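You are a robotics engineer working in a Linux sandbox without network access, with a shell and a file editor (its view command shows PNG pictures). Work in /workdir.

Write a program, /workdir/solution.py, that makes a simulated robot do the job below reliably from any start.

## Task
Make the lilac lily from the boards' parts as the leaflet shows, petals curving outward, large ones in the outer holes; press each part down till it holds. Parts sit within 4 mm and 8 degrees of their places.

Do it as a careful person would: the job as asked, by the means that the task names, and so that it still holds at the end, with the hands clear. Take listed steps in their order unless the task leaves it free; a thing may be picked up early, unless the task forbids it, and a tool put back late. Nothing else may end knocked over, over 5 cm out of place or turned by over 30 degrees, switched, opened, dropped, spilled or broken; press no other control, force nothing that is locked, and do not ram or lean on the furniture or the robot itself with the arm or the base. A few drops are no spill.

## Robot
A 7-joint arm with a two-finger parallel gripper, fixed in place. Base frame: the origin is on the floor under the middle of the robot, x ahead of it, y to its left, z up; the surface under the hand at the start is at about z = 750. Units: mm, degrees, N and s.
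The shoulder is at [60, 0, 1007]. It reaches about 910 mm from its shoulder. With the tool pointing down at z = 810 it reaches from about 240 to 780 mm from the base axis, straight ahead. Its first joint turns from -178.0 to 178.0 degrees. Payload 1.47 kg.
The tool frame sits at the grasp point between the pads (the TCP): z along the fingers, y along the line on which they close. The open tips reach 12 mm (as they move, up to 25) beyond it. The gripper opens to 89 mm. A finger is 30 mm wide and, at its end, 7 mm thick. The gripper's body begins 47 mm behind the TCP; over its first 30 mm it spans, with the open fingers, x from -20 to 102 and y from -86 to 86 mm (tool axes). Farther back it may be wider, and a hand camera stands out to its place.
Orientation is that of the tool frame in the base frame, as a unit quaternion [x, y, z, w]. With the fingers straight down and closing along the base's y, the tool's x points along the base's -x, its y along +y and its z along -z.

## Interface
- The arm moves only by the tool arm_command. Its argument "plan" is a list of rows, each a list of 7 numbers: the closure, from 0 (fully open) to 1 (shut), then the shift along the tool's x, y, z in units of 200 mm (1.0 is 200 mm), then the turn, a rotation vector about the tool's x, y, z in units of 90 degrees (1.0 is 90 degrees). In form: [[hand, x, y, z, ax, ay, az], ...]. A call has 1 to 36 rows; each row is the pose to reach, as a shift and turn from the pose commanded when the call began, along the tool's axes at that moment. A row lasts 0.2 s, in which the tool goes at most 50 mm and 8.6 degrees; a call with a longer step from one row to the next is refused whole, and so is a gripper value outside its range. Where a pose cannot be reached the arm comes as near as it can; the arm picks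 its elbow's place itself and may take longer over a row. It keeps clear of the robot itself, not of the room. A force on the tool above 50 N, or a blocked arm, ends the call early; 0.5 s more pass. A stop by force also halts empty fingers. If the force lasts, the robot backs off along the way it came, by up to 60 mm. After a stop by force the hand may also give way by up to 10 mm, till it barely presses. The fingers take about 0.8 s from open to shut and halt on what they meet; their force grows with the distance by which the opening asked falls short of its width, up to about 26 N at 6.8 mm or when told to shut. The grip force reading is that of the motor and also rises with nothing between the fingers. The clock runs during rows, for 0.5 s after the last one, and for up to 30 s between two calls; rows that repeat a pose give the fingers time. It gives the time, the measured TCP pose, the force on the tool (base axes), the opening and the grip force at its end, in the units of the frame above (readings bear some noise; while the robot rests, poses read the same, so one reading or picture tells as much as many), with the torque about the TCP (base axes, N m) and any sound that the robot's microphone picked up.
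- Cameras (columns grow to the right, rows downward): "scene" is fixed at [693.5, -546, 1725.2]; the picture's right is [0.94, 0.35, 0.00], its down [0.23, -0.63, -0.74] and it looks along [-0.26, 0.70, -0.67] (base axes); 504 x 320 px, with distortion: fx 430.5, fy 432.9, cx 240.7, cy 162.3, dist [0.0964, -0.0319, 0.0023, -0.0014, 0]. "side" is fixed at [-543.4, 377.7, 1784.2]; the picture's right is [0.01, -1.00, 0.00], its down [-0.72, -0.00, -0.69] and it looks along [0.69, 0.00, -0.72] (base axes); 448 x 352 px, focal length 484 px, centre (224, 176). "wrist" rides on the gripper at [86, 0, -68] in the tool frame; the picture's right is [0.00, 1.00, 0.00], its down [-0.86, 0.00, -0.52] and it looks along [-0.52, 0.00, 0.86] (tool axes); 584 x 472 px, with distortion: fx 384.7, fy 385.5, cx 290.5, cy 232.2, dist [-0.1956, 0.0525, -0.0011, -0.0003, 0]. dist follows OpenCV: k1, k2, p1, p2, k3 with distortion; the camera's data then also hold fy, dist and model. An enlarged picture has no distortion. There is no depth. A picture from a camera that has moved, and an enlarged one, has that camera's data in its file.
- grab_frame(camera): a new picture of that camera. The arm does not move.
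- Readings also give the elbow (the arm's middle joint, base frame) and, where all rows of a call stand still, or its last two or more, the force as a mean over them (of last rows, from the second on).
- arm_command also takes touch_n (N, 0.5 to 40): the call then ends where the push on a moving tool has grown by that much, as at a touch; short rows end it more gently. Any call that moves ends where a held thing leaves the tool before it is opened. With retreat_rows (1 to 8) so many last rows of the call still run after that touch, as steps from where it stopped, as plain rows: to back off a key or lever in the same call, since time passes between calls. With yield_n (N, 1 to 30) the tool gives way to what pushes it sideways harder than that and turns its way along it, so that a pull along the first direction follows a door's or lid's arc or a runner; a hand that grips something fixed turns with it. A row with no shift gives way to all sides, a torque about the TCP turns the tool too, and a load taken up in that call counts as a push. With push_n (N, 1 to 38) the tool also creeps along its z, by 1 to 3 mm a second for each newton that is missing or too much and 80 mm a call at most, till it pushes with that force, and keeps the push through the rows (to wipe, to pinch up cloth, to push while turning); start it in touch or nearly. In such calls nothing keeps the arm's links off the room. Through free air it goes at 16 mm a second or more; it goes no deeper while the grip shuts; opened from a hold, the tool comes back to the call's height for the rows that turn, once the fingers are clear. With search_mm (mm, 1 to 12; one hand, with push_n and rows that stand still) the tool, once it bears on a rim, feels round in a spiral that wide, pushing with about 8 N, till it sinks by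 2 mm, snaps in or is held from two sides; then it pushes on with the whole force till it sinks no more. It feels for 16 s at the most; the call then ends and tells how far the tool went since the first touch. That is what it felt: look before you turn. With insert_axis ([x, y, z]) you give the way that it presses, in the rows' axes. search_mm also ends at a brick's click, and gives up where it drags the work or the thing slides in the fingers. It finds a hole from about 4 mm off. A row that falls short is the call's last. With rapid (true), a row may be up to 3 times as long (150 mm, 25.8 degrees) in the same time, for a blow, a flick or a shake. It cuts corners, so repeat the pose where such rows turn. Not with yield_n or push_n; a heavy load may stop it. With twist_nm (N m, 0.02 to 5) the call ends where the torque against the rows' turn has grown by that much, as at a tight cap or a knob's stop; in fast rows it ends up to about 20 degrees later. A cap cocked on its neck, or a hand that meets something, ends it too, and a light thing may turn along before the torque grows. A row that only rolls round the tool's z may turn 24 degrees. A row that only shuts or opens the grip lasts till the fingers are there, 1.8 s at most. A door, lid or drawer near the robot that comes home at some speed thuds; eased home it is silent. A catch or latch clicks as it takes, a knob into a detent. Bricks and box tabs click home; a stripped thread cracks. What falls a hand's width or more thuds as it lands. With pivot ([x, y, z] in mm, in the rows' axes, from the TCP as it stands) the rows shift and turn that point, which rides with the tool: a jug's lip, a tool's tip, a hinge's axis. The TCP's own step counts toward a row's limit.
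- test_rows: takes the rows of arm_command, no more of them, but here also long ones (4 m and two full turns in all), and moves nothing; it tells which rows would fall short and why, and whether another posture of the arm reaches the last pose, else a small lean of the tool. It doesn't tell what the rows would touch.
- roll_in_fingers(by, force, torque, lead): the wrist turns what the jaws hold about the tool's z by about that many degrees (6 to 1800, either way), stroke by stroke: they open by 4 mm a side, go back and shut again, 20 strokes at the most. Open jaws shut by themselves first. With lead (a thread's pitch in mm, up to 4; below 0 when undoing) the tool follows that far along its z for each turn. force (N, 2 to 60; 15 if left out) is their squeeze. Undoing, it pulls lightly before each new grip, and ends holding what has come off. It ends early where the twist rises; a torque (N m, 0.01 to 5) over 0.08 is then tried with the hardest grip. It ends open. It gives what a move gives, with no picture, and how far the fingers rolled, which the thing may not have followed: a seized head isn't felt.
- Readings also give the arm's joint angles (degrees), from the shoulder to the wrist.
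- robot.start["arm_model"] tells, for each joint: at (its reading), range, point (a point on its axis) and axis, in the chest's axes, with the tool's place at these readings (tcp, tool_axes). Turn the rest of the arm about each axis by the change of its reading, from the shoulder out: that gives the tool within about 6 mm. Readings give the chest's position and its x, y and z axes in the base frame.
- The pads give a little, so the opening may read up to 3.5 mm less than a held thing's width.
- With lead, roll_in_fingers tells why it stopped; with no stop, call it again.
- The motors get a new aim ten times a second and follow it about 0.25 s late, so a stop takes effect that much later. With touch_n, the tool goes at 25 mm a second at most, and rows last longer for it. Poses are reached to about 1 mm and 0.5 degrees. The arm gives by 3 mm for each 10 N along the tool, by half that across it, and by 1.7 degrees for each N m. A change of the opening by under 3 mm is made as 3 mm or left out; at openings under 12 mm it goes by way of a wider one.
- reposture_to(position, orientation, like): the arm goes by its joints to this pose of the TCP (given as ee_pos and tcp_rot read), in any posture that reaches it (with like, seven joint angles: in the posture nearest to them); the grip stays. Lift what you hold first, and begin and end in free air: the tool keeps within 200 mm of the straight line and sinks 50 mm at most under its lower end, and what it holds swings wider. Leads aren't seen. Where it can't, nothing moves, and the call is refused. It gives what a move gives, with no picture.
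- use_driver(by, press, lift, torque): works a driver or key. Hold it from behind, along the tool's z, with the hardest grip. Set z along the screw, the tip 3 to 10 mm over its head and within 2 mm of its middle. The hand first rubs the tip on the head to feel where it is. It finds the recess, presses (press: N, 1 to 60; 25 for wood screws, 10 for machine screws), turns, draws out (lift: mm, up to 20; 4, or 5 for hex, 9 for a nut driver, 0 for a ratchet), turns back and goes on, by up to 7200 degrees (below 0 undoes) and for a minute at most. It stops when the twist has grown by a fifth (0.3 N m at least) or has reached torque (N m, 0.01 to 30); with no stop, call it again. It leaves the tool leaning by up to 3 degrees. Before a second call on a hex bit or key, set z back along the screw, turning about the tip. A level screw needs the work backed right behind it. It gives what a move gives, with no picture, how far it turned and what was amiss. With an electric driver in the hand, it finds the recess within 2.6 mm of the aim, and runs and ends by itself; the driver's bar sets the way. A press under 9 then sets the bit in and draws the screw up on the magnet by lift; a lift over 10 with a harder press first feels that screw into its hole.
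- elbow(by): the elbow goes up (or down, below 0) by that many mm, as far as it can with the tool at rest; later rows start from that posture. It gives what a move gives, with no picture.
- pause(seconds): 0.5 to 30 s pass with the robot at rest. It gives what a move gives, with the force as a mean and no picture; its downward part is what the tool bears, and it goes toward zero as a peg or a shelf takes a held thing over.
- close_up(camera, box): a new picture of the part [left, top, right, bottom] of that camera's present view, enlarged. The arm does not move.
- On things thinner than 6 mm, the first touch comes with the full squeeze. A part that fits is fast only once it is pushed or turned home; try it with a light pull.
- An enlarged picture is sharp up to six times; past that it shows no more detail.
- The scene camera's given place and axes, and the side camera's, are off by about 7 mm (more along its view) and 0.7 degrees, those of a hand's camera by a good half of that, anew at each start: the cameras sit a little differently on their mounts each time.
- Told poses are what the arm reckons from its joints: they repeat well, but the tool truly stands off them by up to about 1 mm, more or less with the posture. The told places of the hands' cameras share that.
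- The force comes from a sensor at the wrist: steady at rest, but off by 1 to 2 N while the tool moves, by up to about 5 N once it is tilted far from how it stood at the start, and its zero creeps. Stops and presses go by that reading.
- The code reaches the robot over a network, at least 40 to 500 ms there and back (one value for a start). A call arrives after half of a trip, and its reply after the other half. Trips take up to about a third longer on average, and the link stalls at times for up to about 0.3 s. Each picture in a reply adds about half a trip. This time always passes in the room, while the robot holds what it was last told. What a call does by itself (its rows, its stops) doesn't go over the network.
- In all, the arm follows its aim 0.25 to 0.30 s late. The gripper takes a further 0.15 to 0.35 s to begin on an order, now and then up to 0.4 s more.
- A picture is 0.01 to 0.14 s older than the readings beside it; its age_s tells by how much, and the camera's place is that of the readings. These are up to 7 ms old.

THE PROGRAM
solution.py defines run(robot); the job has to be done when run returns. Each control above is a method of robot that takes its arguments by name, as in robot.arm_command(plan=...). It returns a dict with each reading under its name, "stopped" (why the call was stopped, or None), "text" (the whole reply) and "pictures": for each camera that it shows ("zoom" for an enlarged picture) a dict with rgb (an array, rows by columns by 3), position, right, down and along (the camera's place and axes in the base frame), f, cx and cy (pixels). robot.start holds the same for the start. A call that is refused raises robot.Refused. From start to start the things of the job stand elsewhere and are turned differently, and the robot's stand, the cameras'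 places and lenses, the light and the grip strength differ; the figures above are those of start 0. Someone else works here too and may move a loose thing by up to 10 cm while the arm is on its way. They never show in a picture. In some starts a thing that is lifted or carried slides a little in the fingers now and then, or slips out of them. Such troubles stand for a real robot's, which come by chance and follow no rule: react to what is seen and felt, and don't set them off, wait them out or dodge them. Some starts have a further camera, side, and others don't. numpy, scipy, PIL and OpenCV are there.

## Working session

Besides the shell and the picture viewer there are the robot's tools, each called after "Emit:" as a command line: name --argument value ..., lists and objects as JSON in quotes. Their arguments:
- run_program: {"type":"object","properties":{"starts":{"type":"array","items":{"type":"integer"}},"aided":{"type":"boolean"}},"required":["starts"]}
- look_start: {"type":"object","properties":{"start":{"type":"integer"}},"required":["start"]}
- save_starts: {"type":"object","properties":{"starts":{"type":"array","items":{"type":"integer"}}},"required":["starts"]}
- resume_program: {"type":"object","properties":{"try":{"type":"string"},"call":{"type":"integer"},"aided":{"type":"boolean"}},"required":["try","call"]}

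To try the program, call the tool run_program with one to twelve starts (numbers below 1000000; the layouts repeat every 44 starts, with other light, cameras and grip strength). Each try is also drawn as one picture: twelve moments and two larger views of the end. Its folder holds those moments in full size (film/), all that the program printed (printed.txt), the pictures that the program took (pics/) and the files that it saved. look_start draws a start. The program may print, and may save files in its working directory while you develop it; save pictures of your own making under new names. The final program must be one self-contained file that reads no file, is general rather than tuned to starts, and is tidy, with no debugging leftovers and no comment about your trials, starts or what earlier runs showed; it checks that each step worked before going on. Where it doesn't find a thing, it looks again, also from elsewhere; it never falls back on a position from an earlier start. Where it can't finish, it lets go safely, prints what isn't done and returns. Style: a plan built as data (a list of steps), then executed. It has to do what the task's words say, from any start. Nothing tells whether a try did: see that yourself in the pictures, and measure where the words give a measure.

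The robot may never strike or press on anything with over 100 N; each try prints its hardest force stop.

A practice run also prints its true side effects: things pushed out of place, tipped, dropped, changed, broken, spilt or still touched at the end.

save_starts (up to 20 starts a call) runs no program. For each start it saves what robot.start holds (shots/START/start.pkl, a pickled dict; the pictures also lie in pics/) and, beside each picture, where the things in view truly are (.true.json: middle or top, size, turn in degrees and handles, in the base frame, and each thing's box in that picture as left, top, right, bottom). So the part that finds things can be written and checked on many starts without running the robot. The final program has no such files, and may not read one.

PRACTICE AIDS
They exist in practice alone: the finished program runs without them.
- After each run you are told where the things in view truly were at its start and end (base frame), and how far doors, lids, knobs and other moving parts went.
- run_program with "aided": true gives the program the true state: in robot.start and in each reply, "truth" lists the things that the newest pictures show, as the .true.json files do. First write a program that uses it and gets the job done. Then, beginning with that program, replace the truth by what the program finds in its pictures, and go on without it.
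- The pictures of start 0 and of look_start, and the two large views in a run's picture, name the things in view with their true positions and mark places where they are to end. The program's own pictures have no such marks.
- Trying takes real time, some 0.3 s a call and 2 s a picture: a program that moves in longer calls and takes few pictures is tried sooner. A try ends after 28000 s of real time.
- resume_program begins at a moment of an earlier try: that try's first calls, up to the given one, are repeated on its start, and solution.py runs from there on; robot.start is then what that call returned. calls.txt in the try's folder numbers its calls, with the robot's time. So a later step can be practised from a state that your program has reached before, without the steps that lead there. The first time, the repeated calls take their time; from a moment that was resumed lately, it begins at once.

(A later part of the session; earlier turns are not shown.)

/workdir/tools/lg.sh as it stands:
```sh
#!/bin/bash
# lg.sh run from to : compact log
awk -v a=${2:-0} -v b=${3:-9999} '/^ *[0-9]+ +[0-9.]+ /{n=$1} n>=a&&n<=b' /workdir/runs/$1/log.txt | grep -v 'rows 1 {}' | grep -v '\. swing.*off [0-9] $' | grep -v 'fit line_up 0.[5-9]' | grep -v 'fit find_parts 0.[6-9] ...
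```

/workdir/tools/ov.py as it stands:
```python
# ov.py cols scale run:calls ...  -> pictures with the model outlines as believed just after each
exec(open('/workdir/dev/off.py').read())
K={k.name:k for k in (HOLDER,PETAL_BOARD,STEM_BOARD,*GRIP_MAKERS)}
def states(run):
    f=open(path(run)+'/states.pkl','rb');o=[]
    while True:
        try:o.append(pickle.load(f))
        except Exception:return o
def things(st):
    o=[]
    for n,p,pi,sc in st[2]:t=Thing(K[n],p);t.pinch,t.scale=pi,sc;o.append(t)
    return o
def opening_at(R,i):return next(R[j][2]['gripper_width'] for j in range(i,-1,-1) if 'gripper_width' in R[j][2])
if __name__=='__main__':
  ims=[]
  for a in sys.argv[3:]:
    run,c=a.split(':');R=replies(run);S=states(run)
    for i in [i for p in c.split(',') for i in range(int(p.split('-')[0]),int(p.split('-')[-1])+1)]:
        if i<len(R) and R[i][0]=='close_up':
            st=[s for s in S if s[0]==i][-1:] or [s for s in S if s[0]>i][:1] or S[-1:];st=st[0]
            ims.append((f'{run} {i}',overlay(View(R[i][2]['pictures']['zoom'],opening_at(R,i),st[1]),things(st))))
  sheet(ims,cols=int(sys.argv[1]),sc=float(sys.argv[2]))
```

```bash
cd /workdir && tools/lg.sh 019_start23 125 260
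```

```text
 126 204.6 fit inspect 0.87 calyx@[428.6 -143.5 896.5] err[-0.9 -0. 0.5] tilt 2/0 yaw 58/-61
 126 204.6 < inspect [0.1 -1.2 0.5 -1.9 0.5 -1. ] 
 126 204.6 < carry_out ======== calyx True 
 126 204.6 < choose_pick large@[412.1 146.3 761. ] err[-0.7 0.9 0.3] tilt 80/80 yaw -2/-1 cost 65/28 up [-97.4 -14. 17.6] hold [-22.3 20.7 64.3] z [88.6 -3. -46.2] w 7.6 open 24 tilt 19 cpu 
 128 210.2 fit pick_up 0.92 [-0.1 -0.4 -0.5 -0.2 0.9 -0.1] large@[411.9 145.9 761.1] err[-0.8 0.5 0. ] tilt 81/80 yaw -3/-1
 133 220.1 . rows 6 {} [442.9 201.6 850.2] F [-0.6 -0.2 0. ] w 6.10 13.60 
 134 220.1 fit check_hold 0.44 sc 0.85 large@[415.2 145.7 821.6] err[3.8 0.7 -2.6] tilt 76/91 yaw 4/-71
 134 220.1 < check_hold [1.1 0.3 -4.8 -1.2 -1.4 -3.4] 
 135 222.9 ! refused reposture_to it found no way there; nothing moved [66.4 13.2 3.4 147.9 107.1 -64.9 113.9] from [51.4 12.1 0.4 135.6 43.3 -2.7 128.1]
 138 226.9 > line_up petal board [0. 15. 9.5] final=False
 140 228.3 fit check_hold 0.51 sc 0.85 large@[378.2 120.1 786.7] err[1.2 -3.4 2.9] tilt 3/20 yaw -23/-15
 140 228.3 < check_hold [-0.1 -0.9 -5.9 -2.5 -2. -7. ] 
 142 231.6 . rows 9 {'touch_n': 3} [371.3 144.2 835. ] F [1. 1.6 2.7] w 5.50 13.80 touch
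 142 231.6 < lower False h 14.2 
 143 248.8 . rows 6 {'push_n': 5.9, 'search_mm': 4} [368.5 146.1 827.3] F [0.3 -3. 5.7] w 6.50 14.00 
 145 250.8 . rows 4 {'touch_n': 4} [368.2 149. 829.8] F [0.6 0. 2.7] w 5.50 13.00 touch
 145 250.8 < lower False h 9.0 
 153 261.9 fit inspect 0.15 large@[408. 104.4 762.6] err[-16.4 47. 37.3] tilt 7/63 yaw 149/30
 153 261.9 < inspect [39.9 4.6 3.1 2.9 -9.5 174.2] 
 153 261.9 < choose_pick large@[408. 104.4 762.6] err[-16.4 47. 37.3] tilt 7/63 yaw 149/30 cost 16/0 up [3.8 -10.7 99.4] hold [-0. 28.7 79.5] z [0. 0. -100.] w 37.3 open 51 tilt 7 
 155 267.9 fit pick_up 0.01 [-0.2 0.1 0. -0.3 -0.4 -0.4] large@[408.3 104.2 762.6] err[-16.5 47.1 37.4] tilt 6/63 yaw 148/30
 155 267.9 > look_again (array([394.6, 78.6, 810.6]),)
 161 275.4 fit find_parts 0.05 [4.7 -0. 1.3 15.5 20.5 -9.6] large@[401.4 114.9 769.2] err[-17. 51.5 40.2] tilt 28/63 yaw 139/30
 161 275.4 < look_again large@[252. 228.4 753.1] err[-1.8 0.3 0.5] tilt 71/71 yaw 167/167
 small@[338.3 77. 760.5] err[-1. 0.8 0.6] tilt 55/54 yaw -96/-94
 large@[419.1 -21. 751.4] err[-0.5 0.4 0.3] tilt 62/63 yaw 31/30
 small@[239.4 61.2 752.9] err[-1. 0.7 0.3] tilt 79/79 yaw -139/-139
 small@[237.5 327.5 753. ] err[-1.4 0.6 0.8] tilt 78/78 yaw -152/-151
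 large@[424.9 83.2 797.6] err[-0.8 0.8 0.8] tilt 145/145 yaw 151/151 
 161 275.4 PRINT large petal: it was not where it had been seen
 161 275.4 < choose_pick large@[252. 228.4 753.1] err[-1.8 0.3 0.5] tilt 71/71 yaw 167/167 cost 84/28 up [-91.2 -25.2 32.4] hold [-22.2 9.5 52.7] z [89.7 2.9 -44.1] w 6.9 open 25 tilt 14 cpu
 164 282.6 fit pick_up 0.92 [0.3 0.3 0. 0.5 -0.2 -0.4] large@[252.7 228.5 753.6] err[-1.5 0.5 0.6] tilt 71/71 yaw 165/167
 169 291.9 . rows 6 {} [216.8 196.7 848.8] F [-0.1 -0.4 -0.2] w 5.10 15.30 
 170 291.9 fit check_hold 0.38 sc 0.81 large@[238.8 205.8 793.3] err[-12.2 -5.7 6.2] tilt 44/79 yaw -146/-147
 170 291.9 < check_hold [8.9 -1.6 3.1 1.4 -43.2 4. ] 
 171 294.2 > line_up petal board [-75. -45. 9.5] final=False
 173 295.6 fit check_hold 0.43 sc 0.80 large@[334. 171.7 794.4] err[-0.6 7.2 1.6] tilt 35/42 yaw 103/120
 173 295.6 < check_hold [-0.2 0.6 -3.2 6.1 -0. 1.3] 
 175 297.7 fit check_hold 0.48 sc 0.80 large@[318.1 181.3 787.8] err[-0.9 9.3 0. ] tilt 15/13 yaw 124/153
 175 297.7 < check_hold [-6.8 1.1 -3.9 8.6 17.2 -1.5] 
 175 297.7 fit line_up 0.35 [-0.2 0.3 0.3 0. 0. 0.5] petal board@[355.7 116.5 750.3] err[-1.3 0.5 0.3] tilt 0/0 yaw -85/-86
 177 299.4 fit check_hold 0.39 sc 0.81 large@[302.8 185.5 786.8] err[-2.9 8.2 2.9] tilt 5/13 yaw 135/163
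 177 299.4 < check_hold [-8.1 1.6 -4.7 9.2 15.8 -1.6] 
 177 299.4 fit line_up 0.19 [0. -0. -0.1 -0. 0. -0. ] petal board@[355.7 116.5 750.2] err[-1.3 0.5 0.2] tilt 0/0 yaw -85/-86
 179 301.9 . rows 8 {'touch_n': 3} [314.3 173.3 823.5] F [0.8 -0.9 0.6] w 5.10 15.20 touch
 179 301.9 < lower False h 18.0 
 180 306.6 . rows 6 {'push_n': 5.8, 'search_mm': 4} [313.3 173.5 812.5] F [0.4 -0.6 1.6] w 5.10 15.60 stopped in row 6: it sank and bears again, or is held from t 
 182 308.6 . rows 3 {'touch_n': 4} [313.3 173.5 812.5] F [0.7 -0.7 1.5] w 5.10 15.30 touch
 182 308.6 < lower False h 7.0 
 184 311.6 . rows 6 {} [363.6 149.6 838.2] F [0.7 -0.5 0.2] w 30.80 0.10 SHORT
 189 318.2 fit inspect 0.11 large@[315.7 186. 762.9] err[-1.5 -8.4 7. ] tilt 15/64 yaw 153/175
 189 318.2 < inspect [-6.5 -3. 3.3 -0.6 15.3 18.7] 
 189 318.2 < choose_pick large@[315.7 186. 762.9] err[-1.5 -8.4 7. ] tilt 15/64 yaw 153/175 cost 20/0 up [-26. 3.3 96.5] hold [-0. 25.3 79.1] z [0. 25.9 -96.6] w 37.3 open 51 tilt 23 
 191 320.4 fit pick_up 0.00 [0.2 -0.1 0.1 -0.1 0.8 0.8] large@[314.9 186.1 762.7] err[-1.4 -8.6 7.2] tilt 15/64 yaw 154/175
 191 320.4 > look_again (array([293.7, 172.7, 812.8]),)
 198 328.7 fit find_parts 0.00 [0. 0. 0. 0. -0. -0.] large@[314.9 186.1 762.7] err[-1.4 -8.6 7.2] tilt 15/64 yaw 154/175
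 198 328.7 < look_again small@[340.8 77.8 760.2] err[-1. -0. 0.6] tilt 56/55 yaw -93/-94
 large@[419.1 -21. 751.4] err[-2.5 0.4 0.3] tilt 62/63 yaw 31/29
 small@[239.4 61.2 752.9] err[-2. 0.7 2.3] tilt 79/78 yaw -139/-143
 small@[237.8 327.4 752.2] err[-1.1 0.6 0.3] tilt 78/78 yaw -151/-151
 large@[419.8 85.5 797.1] err[-0.2 1.1 0.1] tilt 145/146 yaw 140/140
 large@[222.4 216.7 782.5] err[-1.6 0.3 0.4] tilt 136/136 yaw -6/-6 
 198 328.7 PRINT large petal: it was not where it had been seen
 198 328.7 < choose_pick large@[419.1 -21. 751.4] err[-2.5 0.4 0.3] tilt 62/63 yaw 31/29 cost 131/53 up [-83.8 -28.2 46.6] hold [-23.3 3.2 46.7] z [92.9 30.7 -20.9] w 6.8 open 24 tilt 13 
 201 335.4 fit pick_up 0.90 [1.5 0.3 -0.3 -0.8 0. -0.8] large@[419.8 -21. 751.8] err[-1.1 0.8 0.1] tilt 63/63 yaw 29/29
 206 344.3 . rows 7 {} [426. 12.5 851.5] F [-0.3 -0.4 -0.2] w 5.50 16.20 
 207 344.3 fit check_hold 0.35 sc 0.84 large@[409.8 -17.4 804.7] err[-1.1 4. -1.1] tilt 67/73 yaw 75/46
 207 344.3 < check_hold [-3.7 1.9 6.1 12.8 11.8 1.8] 
 211 353.5 > line_up petal board [-75. 15. 9.5] final=False
 213 354.9 fit check_hold 0.42 sc 0.82 large@[367.3 196.1 782.9] err[2.2 -2.1 0.3] tilt 9/10 yaw -47/-55
 213 354.9 < check_hold [-5.9 2.8 6.6 14.9 8.9 4.6] 
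 215 358.4 . rows 9 {'touch_n': 3} [353.6 216.9 818.2] F [0.3 -0.6 -0.1] w 5.10 16.20 
 223 367.8 fit inspect 0.26 large@[360.8 206.9 738. ] err[3.7 -2.7 -21. ] tilt 9/6 yaw -71/-55
 223 367.8 < inspect [-16.7 4.2 -21.3 3.7 8.1 -24.4] 
 223 367.8 < choose_pick large@[360.8 206.9 738. ] err[3.7 -2.7 -21. ] tilt 9/6 yaw -71/-55 cost 23/0 up [-15. 3.3 98.8] hold [-0. 28.7 79.5] z [0. 0. -100.] w 37.3 open 51 tilt 9 
 225 370.8 fit pick_up 0.13 [-0.6 0.8 0.1 1.1 1.5 -1.1] large@[358.9 209.1 738.7] err[2.9 -1.8 -21. ] tilt 10/6 yaw -72/-55
 225 370.8 > look_again (array([384.1, 206.8, 789. ]),)
 231 378.3 fit find_parts 0.27 [-2.5 0.7 0.2 0.5 11. -2.2] small@[335.2 80.1 768.2] err[5.3 9.7 10.7] tilt 64/70 yaw -106/-120
 231 378.3 fit find_parts 0.28 [-0.9 4.7 -5.1 -9.2 5.7 8.9] large@[353.7 201.9 737.1] err[19. -2.1 6.6] tilt 9/57 yaw -64/-53
 231 378.3 < look_again small@[239.4 61.2 752.9] err[-2. 0.7 2.3] tilt 79/78 yaw -139/-143
 small@[237.5 327.6 752.1] err[-1.4 0.8 0.4] tilt 78/78 yaw -151/-151
 large@[420.2 84.7 796.8] err[-1.1 0.6 0. ] tilt 145/146 yaw 141/140
 large@[222.4 216.7 782.5] err[-1.6 0.3 0.4] tilt 136/136 yaw -6/-6
 large@[328.6 188. 764.8] err[-0.9 0.5 0.2] tilt 57/57 yaw -53/-53
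 small@[329.1 73.2 767.2] err[-1.1 0.1 0.3] tilt 71/70 yaw -119/-120 
 231 378.3 PRINT large petal: it was not where it had been seen
 231 378.3 < choose_pick large@[328.6 188. 764.8] err[-0.9 0.5 0.2] tilt 57/57 yaw -53/-53 cost 42/9 up [-49.1 -67.8 54.7] hold [-0. 19.3 83. ] z [0. 50. -86.6] w 37.3 open 45 tilt 36 
 233 383.1 fit pick_up 0.92 [-0.1 0.1 -0.1 0.2 -0.1 -0. ] large@[328.5 188.2 764.6] err[-0.9 0.7 0.1] tilt 57/57 yaw -53/-53
 238 392.0 . rows 6 {} [400.3 219.7 856.9] F [-0.1 -0.3 -0.2] w 17.70 26.00 
 239 392.0 fit check_hold 0.83 sc 0.49 large@[327.7 187.5 823. ] err[-1.3 1.7 1.2] tilt 56/55 yaw -52/-51
 239 392.0 < check_hold [-0.7 2. 2.2 2.5 0.6 0.1] 
 240 394.2 > line_up calyx [14.3 -8.3 20.5] final=True
 242 395.8 fit check_hold 0.90 sc 0.48 large@[444.5 -135.2 944. ] err[0.1 2.3 -0.4] tilt 1/2 yaw -62/-63
 242 395.8 < check_hold [-1. 2.5 2.9 4.1 0.3 0.2] 
 244 399.0 . rows 8 {'touch_n': 3} [458.1 -128.2 1011.2] F [1.4 0.3 0. ] w 17.70 26.50 
 246 402.3 . rows 6 {'push_n': 15.8} [459.9 -128.2 1001.5] F [0. 5.1 16.1] w 18.10 26.70 snap 
 253 408.7 fit inspect 0.90 large@[441.9 -134.5 917.9] err[-1.3 0.8 0.7] tilt 1/0 yaw -61/-62
 253 408.7 < inspect [-0.9 -0.3 0.9 -1. 0.8 0.9] 
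 253 408.7 < carry_out ======== large petal True cpu 14.3
 253 408.7 PRINT no large petal could be gripped
 253 408.7 PRINT Not done: large petal, large petal, small petal, small petal, small petal, stamen bunch
```

```bash
cd /workdir && python tools/ov.py 4 0.6 019_start23:134,140,149,150,170,177,186,207,213,219,220,221,223,225 ; sed -n '/^ 213/,/^ 225/p' runs/019_start23/log.txt | cut -c1-170
```

```text
 213  354.9     fit check_hold 0.42 sc 0.82 large petal@[367.3 196.1 782.9] err[ 2.2 -2.1  0.3] tilt 9/10 yaw -47/-55
 213  354.9 < check_hold [-5.9  2.8  6.6 14.9  8.9  4.6] 
 213  354.9     fit line_up 0.69 [-0.3 -0.6 -0.3  0.   0.  -0.1] sc 1.00 petal board@[358.3 116.  749.8] err[-0.8  0.  -0.2] tilt 0/0 yaw -87/-87
 214  356.0   . rows 1 {} [353.7 216.5 830.2] F [ 0.3 -0.7  0.1] w 5.10 16.20   
 215  358.4   . rows 9 {'touch_n': 3} [353.6 216.9 818.2] F [ 0.3 -0.6 -0.1] w 5.10 16.20   
 215  358.4 < lower True h 8.7 
 216  359.7   . rows 3 {'touch_n': 4} [352.7 217.  809. ] F [-1.1 -0.9  0.7] w 5.10 15.60   
 216  359.7 < lower True h -0.5 
 217  360.9   . rows 1 {} [352.8 217.  809. ] F [ 0.  -0.6  0.1] w 30.80 0.10   
 218  362.7   . rows 6 {} [297.7 273.  824.6] F [ 0.1 -0.5  0.1] w 30.80 0.10   
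 219  364.6   . rows 1 {} [297.8 272.8 824.5] F [ 0.2 -0.6  0. ] w 88.70 0.10   
 221  365.9   . swing [ 75.1  19.9   8.4 124.1 -53.5 103.4 116.9] dq 14 dt 1.3 off 0 
 222  367.8   . swing [ 24.2 -13.9   2.6 136.4   1.8  57.6  85.7] dq 55 dt 1.9 off 1 
 223  367.8     fit inspect 0.68 [ 0.5  0.1 -0.1  0.  -0.  -0. ] sc 1.00 petal board@[358.8 116.1 749.8] err[-1.2  0.1 -0.2] tilt 0/0 yaw -87/-87
 223  367.8     fit inspect 0.26 sc 1.00 large petal@[360.8 206.9 738. ] err[  3.7  -2.7 -21. ] tilt 9/6 yaw -71/-55
 223  367.8 < inspect [-16.7   4.2 -21.3   3.7   8.1 -24.4] 
 223  367.8 < choose_pick large petal@[360.8 206.9 738. ] err[  3.7  -2.7 -21. ] tilt 9/6 yaw -71/-55 cost 23/0 up [-15.    3.3  98.8] hold [-0.  28.7 79.5] z [   0.    0
 224  370.8   . swing [-43.8 -30.5  66.7 141.9  44.3  58.1 154.7] dq 68 dt 3.0 off 1 
 225  370.8     fit pick_up 0.13 [-0.6  0.8  0.1  1.1  1.5 -1.1] sc 1.00 large petal@[358.9 209.1 738.7] err[  2.9  -1.8 -21. ] tilt 10/6 yaw -72/-55
```

View /workdir/view/m.png

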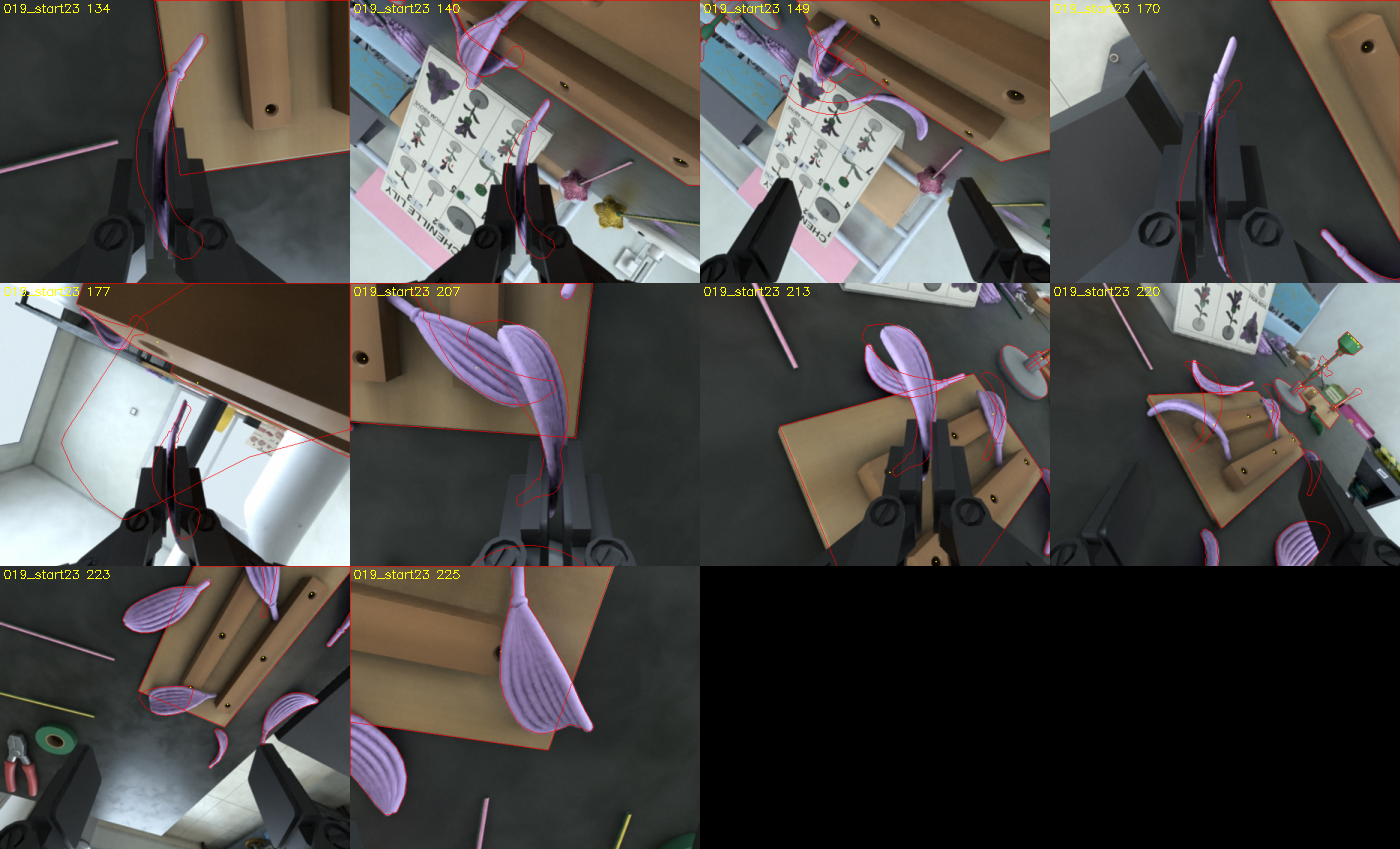

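```bash
cd /workdir && python tools/ov.py 3 0.75 019_start23:44,50,57,78,84,92 ; tools/lg.sh 019_start24 62 150 | grep -v '^ [a-z]'
```

```text
 66 131.6 fit inspect 0.53 leaf pair@[510.5 369.9 905.6] err[0.1 -0.1 0.2] tilt 45/47 yaw -33/-33
 66 131.6 < inspect [-0.2 -0.4 60.3 -3.3 44.5 0.5] 
 66 131.6 < choose_pick leaf pair@[510.5 369.9 905.6] err[0.1 -0.1 0.2] tilt 45/47 yaw -33/-33 cost 25/4 up [-70.1 -4.9 71.1] hold [-11.4 0. 29.7] z [50. 0. -86.6] w 14.6 open 32 tilt 15 
 68 135.5 fit pick_up 0.84 [0.5 -0.9 -0.5 2.5 1.8 -1.6] leaf pair@[510.8 369.7 905.6] err[0.5 -0.8 -0.2] tilt 47/47 yaw -33/-33
 74 147.8 . rows 7 {} [523.1 363.1 994.2] F [0.1 0.1 -0.3] w 10.00 3.60 
 75 147.8 fit check_hold 0.52 sc 0.72 leaf pair@[511.5 369.6 960. ] err[1.2 0.1 -5.7] tilt 47/47 yaw -32/-33
 75 147.8 < check_hold [-2.5 0.1 5.1 -0.8 -0.1 -0.8] 
 76 150.8 > line_up stem [0. 0. 75.] final=True
 78 152.6 fit check_hold 0.53 sc 0.72 leaf pair@[511.1 370. 920.2] err[5.9 0.8 -2.6] tilt 1/1 yaw -2/-3
 78 152.6 < check_hold [-2.5 -0.1 5. -1.6 -0.8 -0.4] 
 80 157.2 . rows 9 {'touch_n': 3} [494.7 371.2 940.3] F [0. 0.4 0.7] w 10.00 3.40 touch
 80 157.2 < lower False h 62.2 
 81 163.2 . rows 6 {'push_n': 6.3, 'search_mm': 4} [492. 371.6 930.6] F [0. 0.5 0.1] w 10.40 3.50 stopped in row 6: it sank and bears again, or is held from t 
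 83 166.0 . rows 18 {'touch_n': 4} [492.8 372.4 929.2] F [-0.4 0. 0.4] w 10.40 3.50 touch
 83 166.0 < lower False h 51.1 
 89 174.5 fit inspect 0.03 leaf pair@[511.3 375.8 841.6] err[75. 35.7 93.6] tilt 9/77 yaw 4/-118
 89 174.5 < inspect [0.4 5.9 -3.7 -9.1 -1.4 6.6] 
 89 174.5 < choose_pick leaf pair@[511.3 375.8 841.6] err[75. 35.7 93.6] tilt 9/77 yaw 4/-118 cost 20/10 up [1.5 -16. 98.7] hold [34.9 0. 34. ] z [0. 0. -100.] w 23.2 open 37 tilt 9 
 91 178.8 fit pick_up 0.00 [0. 0. 0. 0. -0. 0.] leaf pair@[511.3 375.8 841.6] err[75. 35.7 93.6] tilt 9/77 yaw 4/-118
 91 178.8 > look_again (array([511. , 378.2, 856.4]),)
 97 188.4 fit find_parts 0.01 [-1.7 -0.3 -0.3 1.5 -1.3 -2.1] leaf pair@[510.1 375.9 841.3] err[73.4 35.4 93.3] tilt 8/77 yaw -1/-118
 97 188.4 < look_again calyx@[757.4 113.3 750.5] err[0.4 0.4 0.5] tilt 0/0 yaw 89/-151
 97 188.4 PRINT leaf pair: it was not where it had been seen
 97 188.4 < choose_pick leaf pair@[445.9 336.4 756.7] err[-0.4 -0.1 0. ] tilt 74/77 yaw 62/-118 cost 92/29 up [0.5 -96.1 27.5] hold [-37.1 -20.2 20.6] z [28.3 93.1 -22.9] w 7.8 open 26 tilt 
 100 193.2 fit pick_up 0.92 [0.2 0.1 -0.2 -0.3 -0.2 0.1] leaf pair@[446.1 336.5 756.6] err[-0.2 -0. -0.1] tilt 74/77 yaw 62/-118
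 105 205.2 . rows 7 {} [413. 312.5 842.2] F [0.3 0. -0.1] w 7.20 4.40 
 106 205.2 fit check_hold 0.61 sc 0.92 leaf pair@[447.4 330.8 817.6] err[0.4 -1.3 -3.2] tilt 84/89 yaw 55/-123
 106 205.2 < check_hold [-4.8 -0.3 3.5 -3.7 5.8 6.1] 
 108 210.4 > line_up stem [0. 0. 75.] final=True
 110 212.1 fit check_hold 0.69 sc 0.91 leaf pair@[510.4 369.4 920.9] err[-2.2 1.4 -1. ] tilt 2/6 yaw 25/-149
 110 212.1 < check_hold [-6.2 -1.2 3.7 -1.7 7.6 6.7] 
 112 216.8 . rows 8 {'touch_n': 3} [493.6 333. 924.1] F [-0.2 0. 1. ] w 7.20 4.80 touch
 112 216.8 < lower False h 60.1 
 113 226.9 . rows 6 {'push_n': 5.6, 'search_mm': 4} [490.5 336.2 915.1] F [1. 1.2 -0.6] w 8.40 8.80 stopped in row 6: it sank and bears again, or is held from t 
 115 229.7 . rows 18 {'touch_n': 4} [490.6 336.5 914.7] F [0. 0.2 0.2] w 8.40 10.10 touch
 115 229.7 < lower False h 50.7 
 122 240.2 fit inspect 0.94 leaf pair@[510.4 370.3 845.6] err[0.5 -0.8 0.7] tilt 0/0 yaw 26/-154
 122 240.2 < inspect [-0. 0.4 0.2 0.3 0. 0.3] 
 122 240.2 < carry_out ======== leaf pair True cpu 4.0
 122 240.2 < choose_pick calyx@[757.4 113.3 750.5] err[0.4 0.4 0.5] tilt 0/0 yaw 89/-151 cost 11/0 up [-0.6 0.2 100. ] hold [0. -0. 41.8] z [-0. 0. -100.] w 45.9 open 60 tilt 0 
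 124 243.8 fit pick_up 0.91 [0.1 -0.1 -0. 1.1 -0.4 0. ] calyx@[757.7 113.6 750.5] err[0.6 0.4 0.5] tilt 1/0 yaw 89/-151
 129 255.1 . rows 7 {} [757.3 113.2 851.5] F [0.6 0. -0.1] w 46.00 27.50 
 130 255.1 fit check_hold 0.83 sc 0.97 calyx@[758.8 114.5 811.7] err[0.4 1.2 1.7] tilt 2/1 yaw 89/-151
 130 255.1 < check_hold [0.7 0.5 -2. -0.7 0.6 0.2] 
 131 257.7 > line_up stem [0. 0. 126.] final=True
 133 259.5 fit check_hold 0.79 sc 0.98 calyx@[510.3 370.5 919.4] err[0.4 0.5 1.4] tilt 0/2 yaw 86/-154
 133 259.5 < check_hold [1. 0.4 -0.5 -0.6 0.8 0.2] 
 135 264.0 . rows 8 {'touch_n': 3} [510.7 369.5 944.3] F [0.8 1.9 1.1] w 46.00 27.20 
 136 266.1 . rows 3 {'touch_n': 4} [510.8 370. 940.3] F [0.4 0.7 1.1] w 46.00 27.30 touch
 136 266.1 < lower False h 2.7 
 137 268.2 . rows 6 {'push_n': 26.2} [511.9 371.2 938.4] F [-5.1 -3.3 25.6] w 46.00 27.30 snap 
 144 278.1 fit inspect 0.93 calyx@[511.3 370.7 896.9] err[-0. 0.3 0.9] tilt 1/0 yaw 87/-154
 144 278.1 < inspect [0.6 -0.1 0.6 -0.8 -1.2 0.1] 
 144 278.1 < carry_out ======== calyx True 
 144 278.1 < choose_pick large@[160.6 520.1 760.3] err[-0.5 -0.6 0.8] tilt 3/3 yaw -44/-44 cost 16/0 up [-1. -5.9 99.8] hold [-0. 28.7 79.5] z [0. 0. -100.] w 37.3 open 51 tilt 3 
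 146 284.8 fit pick_up 0.87 [0. -0.1 -0.6 0.5 -1. 0.1] large@[161.4 520.4 759.2] err[-0.3 -0.5 0.2] tilt 2/3 yaw -44/-44
```

View /workdir/view/m.png

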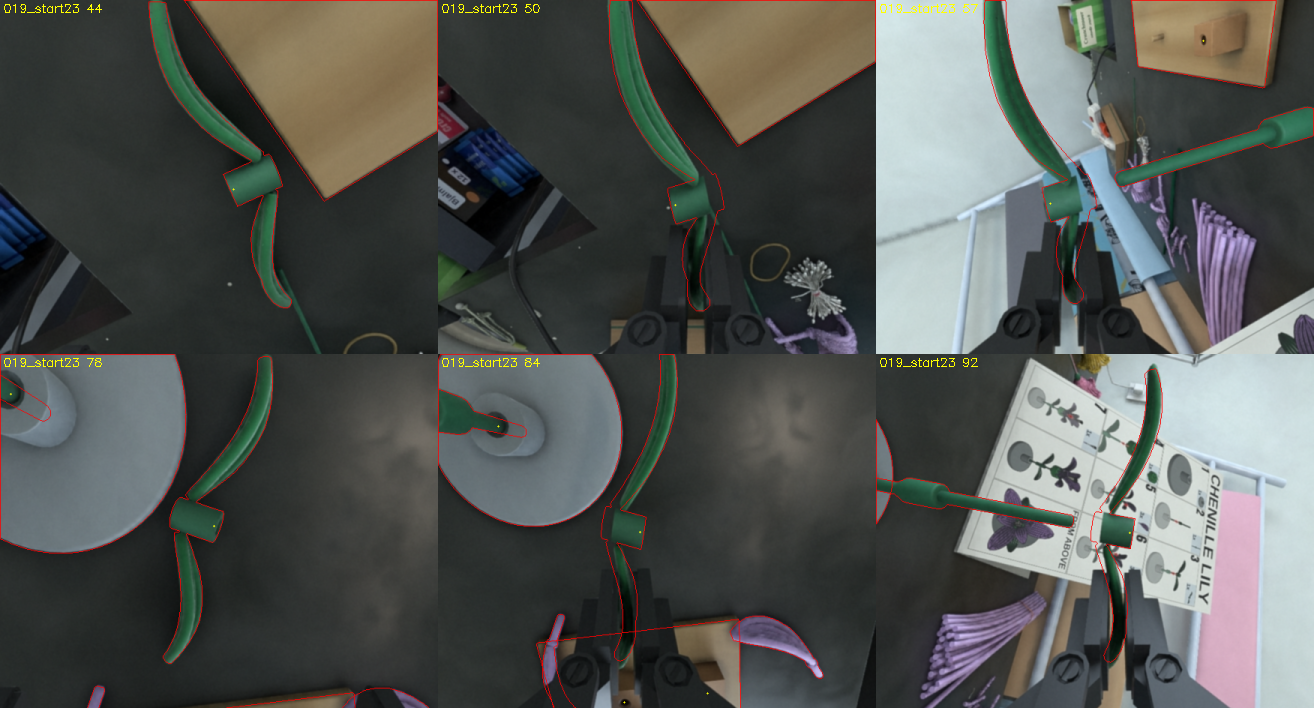

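```bash
cd /workdir && tools/lg.sh 019_start24 40 62 | grep -v '^ [a-z]'; echo; tools/lg.sh 019_start0 42 66 | grep -v '^ [a-z]'; echo; tools/lg.sh 019_start10 42 66 | grep -v '^ [a-z]'
```

```text
 42 80.4 fit inspect 0.79 stem@[510.8 370. 770.4] err[-0.1 0. 0.4] tilt 0/0 yaw -44/-40
 42 80.4 < inspect [-0. -0.1 0.5 -0. 0. 0.1] 
 42 80.4 < carry_out ======== stem True 
 42 80.4 < choose_pick leaf pair@[649.2 220.7 750.2] err[0.1 -0.3 0.3] tilt 0/0 yaw -35/-34 cost 19/9 up [0.5 0.4 100. ] hold [-0. 0. 35.8] z [0. 0. -100.] w 14.0 open 29 tilt 0 
 44 83.6 fit pick_up 0.94 [-0.3 -0.2 0.6 -0.8 0. 0.2] leaf pair@[649. 220.3 750.8] err[-0.1 -0.6 0.9] tilt 1/0 yaw -34/-34
 50 96.7 . rows 7 {} [648.9 220.5 846.8] F [-0.3 -0.3 0. ] w 8.80 6.30 
 51 96.7 fit check_hold 0.71 sc 0.64 leaf pair@[648.6 220. 809.7] err[-0.3 0.2 -0.2] tilt 1/0 yaw -34/-34
 51 96.7 < check_hold [0.1 -0.1 1.3 -0.7 -1. -0.1] 
 53 101.1 > line_up stem [0. 0. 75.] final=True
 55 103.7 fit check_hold 0.72 sc 0.63 leaf pair@[511. 370.3 920.8] err[-0. 0.4 0. ] tilt 0/1 yaw -29/-29
 55 103.7 < check_hold [-0.1 -0.3 0.8 -1.1 -0.4 -0.2] 
 57 108.1 . rows 9 {'touch_n': 3} [511.2 370.2 944.7] F [-0.6 -0.7 1.5] w 8.80 6.80 touch
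 57 108.1 < lower False h 62.8 
 58 119.5 . rows 6 {'push_n': 6.2, 'search_mm': 4} [517.5 365.3 939.5] F [0. 0.4 1.4] w 8.80 6.00 stopped in row 6: it sank and bears again, or is held from t 
 60 122.2 . rows 20 {'touch_n': 4} [518. 365.6 939.1] F [-0.1 -0.3 0.1] w 8.80 5.90 touch
 60 122.2 < lower False h 57.2 

 42 65.3 fit inspect 0.78 stem@[391.6 353.6 769.7] err[-0.9 0.6 -0.3] tilt 0/0 yaw -44/-51
 42 65.3 < inspect [0.2 -0.3 -0.3 0.3 -0.3 0.3] 
 42 65.3 < carry_out ======== stem True 
 42 65.3 < choose_pick leaf pair@[661.5 179.1 758.9] err[0.5 0. 1. ] tilt 0/0 yaw 101/-79 cost 14/0 up [0.3 0.3 100. ] hold [-0. 0. 29.8] z [0. 0. -100.] w 14.0 open 29 tilt 0 
 44 67.8 fit pick_up 0.94 [-0.9 0.5 -0.3 -0.4 -0. 0.1] leaf pair@[660.6 179.4 758.6] err[-0.3 0.5 0.7] tilt 0/0 yaw 101/-79
 49 77.1 . rows 6 {} [660.2 179.7 848.2] F [-0.1 0.2 0.1] w 11.50 1.80 
 50 77.1 fit check_hold 0.67 sc 0.81 leaf pair@[659.6 179.1 818.4] err[-0.3 0.2 0.5] tilt 1/0 yaw 101/-79
 50 77.1 < check_hold [-0.4 -0.4 0. 0.5 0.3 -0.1] 
 51 79.7 > line_up stem [0. 0. 75.] final=True
 53 82.0 fit check_hold 0.66 sc 0.82 leaf pair@[390.4 353.5 919.8] err[-0.6 -0.5 1. ] tilt 0/0 yaw 122/-58
 53 82.0 < check_hold [-0.9 -0.7 -0.4 0.5 0.9 -0.2] 
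 55 85.1 . rows 8 {'touch_n': 3} [391. 354.4 936.7] F [-0.2 0. 0.2] w 11.50 2.10 touch
 55 85.1 < lower False h 62.6 
 56 97.7 . rows 6 {'push_n': 5.8, 'search_mm': 4} [390.8 355.4 868.8] F [-1.7 -1.1 6.2] w 11.50 1.60 
 64 107.4 fit inspect 0.93 leaf pair@[391.9 353.2 843.9] err[-0.4 -0.1 -0.9] tilt 2/0 yaw 118/-62
 64 107.4 < inspect [-0.8 -0.9 -0.7 -2. -0.5 -3.4] 
 64 107.4 < carry_out ======== leaf pair True 
 64 107.4 < choose_pick calyx@[445. 171.7 750.6] err[0.6 0.3 0.6] tilt 2/0 yaw 50/51 cost 10/0 up [2.7 -0.3 100. ] hold [0. -0. 41.8] z [-0. 0. -100.] w 45.9 open 60 tilt 2 
 66 109.6 fit pick_up 0.92 [0.5 0.2 -0.3 -0.5 -0.1 0.3] calyx@[445.5 171.7 750.4] err[1.1 0.5 0.4] tilt 1/0 yaw 51/51

 42 74.4 fit inspect 0.75 stem@[529.1 -26.3 769.5] err[0.4 0.7 -0.5] tilt 1/0 yaw -76/-74
 42 74.4 < inspect [0.2 0.1 -0.5 0.5 -0.1 -2.6] 
 42 74.4 < carry_out ======== stem True 
 42 74.4 < choose_pick leaf pair@[387.5 -429.8 749.9] err[1.4 1.3 0.1] tilt 1/0 yaw -168/-168 cost 23/4 up [-0.8 1.4 100. ] hold [-0. 0. 32.8] z [0. 0. -100.] w 14.0 open 29 tilt 1 
 45 79.4 fit pick_up 0.92 [-0.3 -0.1 0.7 0.7 -0.1 -0.1] leaf pair@[387.3 -429.7 750.6] err[1.1 1.3 0.8] tilt 1/0 yaw -168/-168
 50 90.9 . rows 6 {} [386.8 -430.2 842.3] F [0.3 0.1 0.3] w 12.50 0.90 
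 51 90.9 fit check_hold 0.65 sc 0.88 leaf pair@[386.6 -429.6 808.3] err[0.7 0.2 -0.6] tilt 1/0 yaw -168/-168
 51 90.9 < check_hold [-0. -0. 1.3 1.3 -0.8 -0.3] 
 52 94.0 > line_up stem [0. 0. 75.] final=True
 54 95.9 fit check_hold 0.70 sc 0.87 leaf pair@[528.6 -27.2 919.1] err[0.6 -0.3 -0.8] tilt 0/1 yaw -137/-137
 54 95.9 < check_hold [-0.6 0.4 1.2 1.3 -0.6 -0.1] 
 56 99.9 . rows 8 {'touch_n': 3} [528.7 -25.5 935.3] F [0.1 -0.1 0.2] w 12.50 1.10 
 63 113.2 fit inspect 0.87 leaf pair@[529.3 -26.8 845.5] err[1.1 0.6 0.7] tilt 2/0 yaw -139/-138
 63 113.2 < inspect [-0.1 1.2 1.1 2. -0.5 -1.4] 
 63 113.2 < carry_out ======== leaf pair True 
 63 113.2 < choose_pick calyx@[369.1 -127.5 757.6] err[1.5 0.3 0.4] tilt 51/49 yaw -65/173 cost 27/0 up [75.7 -19.8 62.3] hold [3.4 -0.9 41.3] z [-25. 6.7 -96.6] w 45.9 open 60 tilt 36 
 66 121.8 fit pick_up 0.91 [-0. -0.1 0.3 1.4 -0.2 0.9] calyx@[369.4 -127.3 757.4] err[1.6 0.3 0.6] tilt 50/49 yaw -65/173
```

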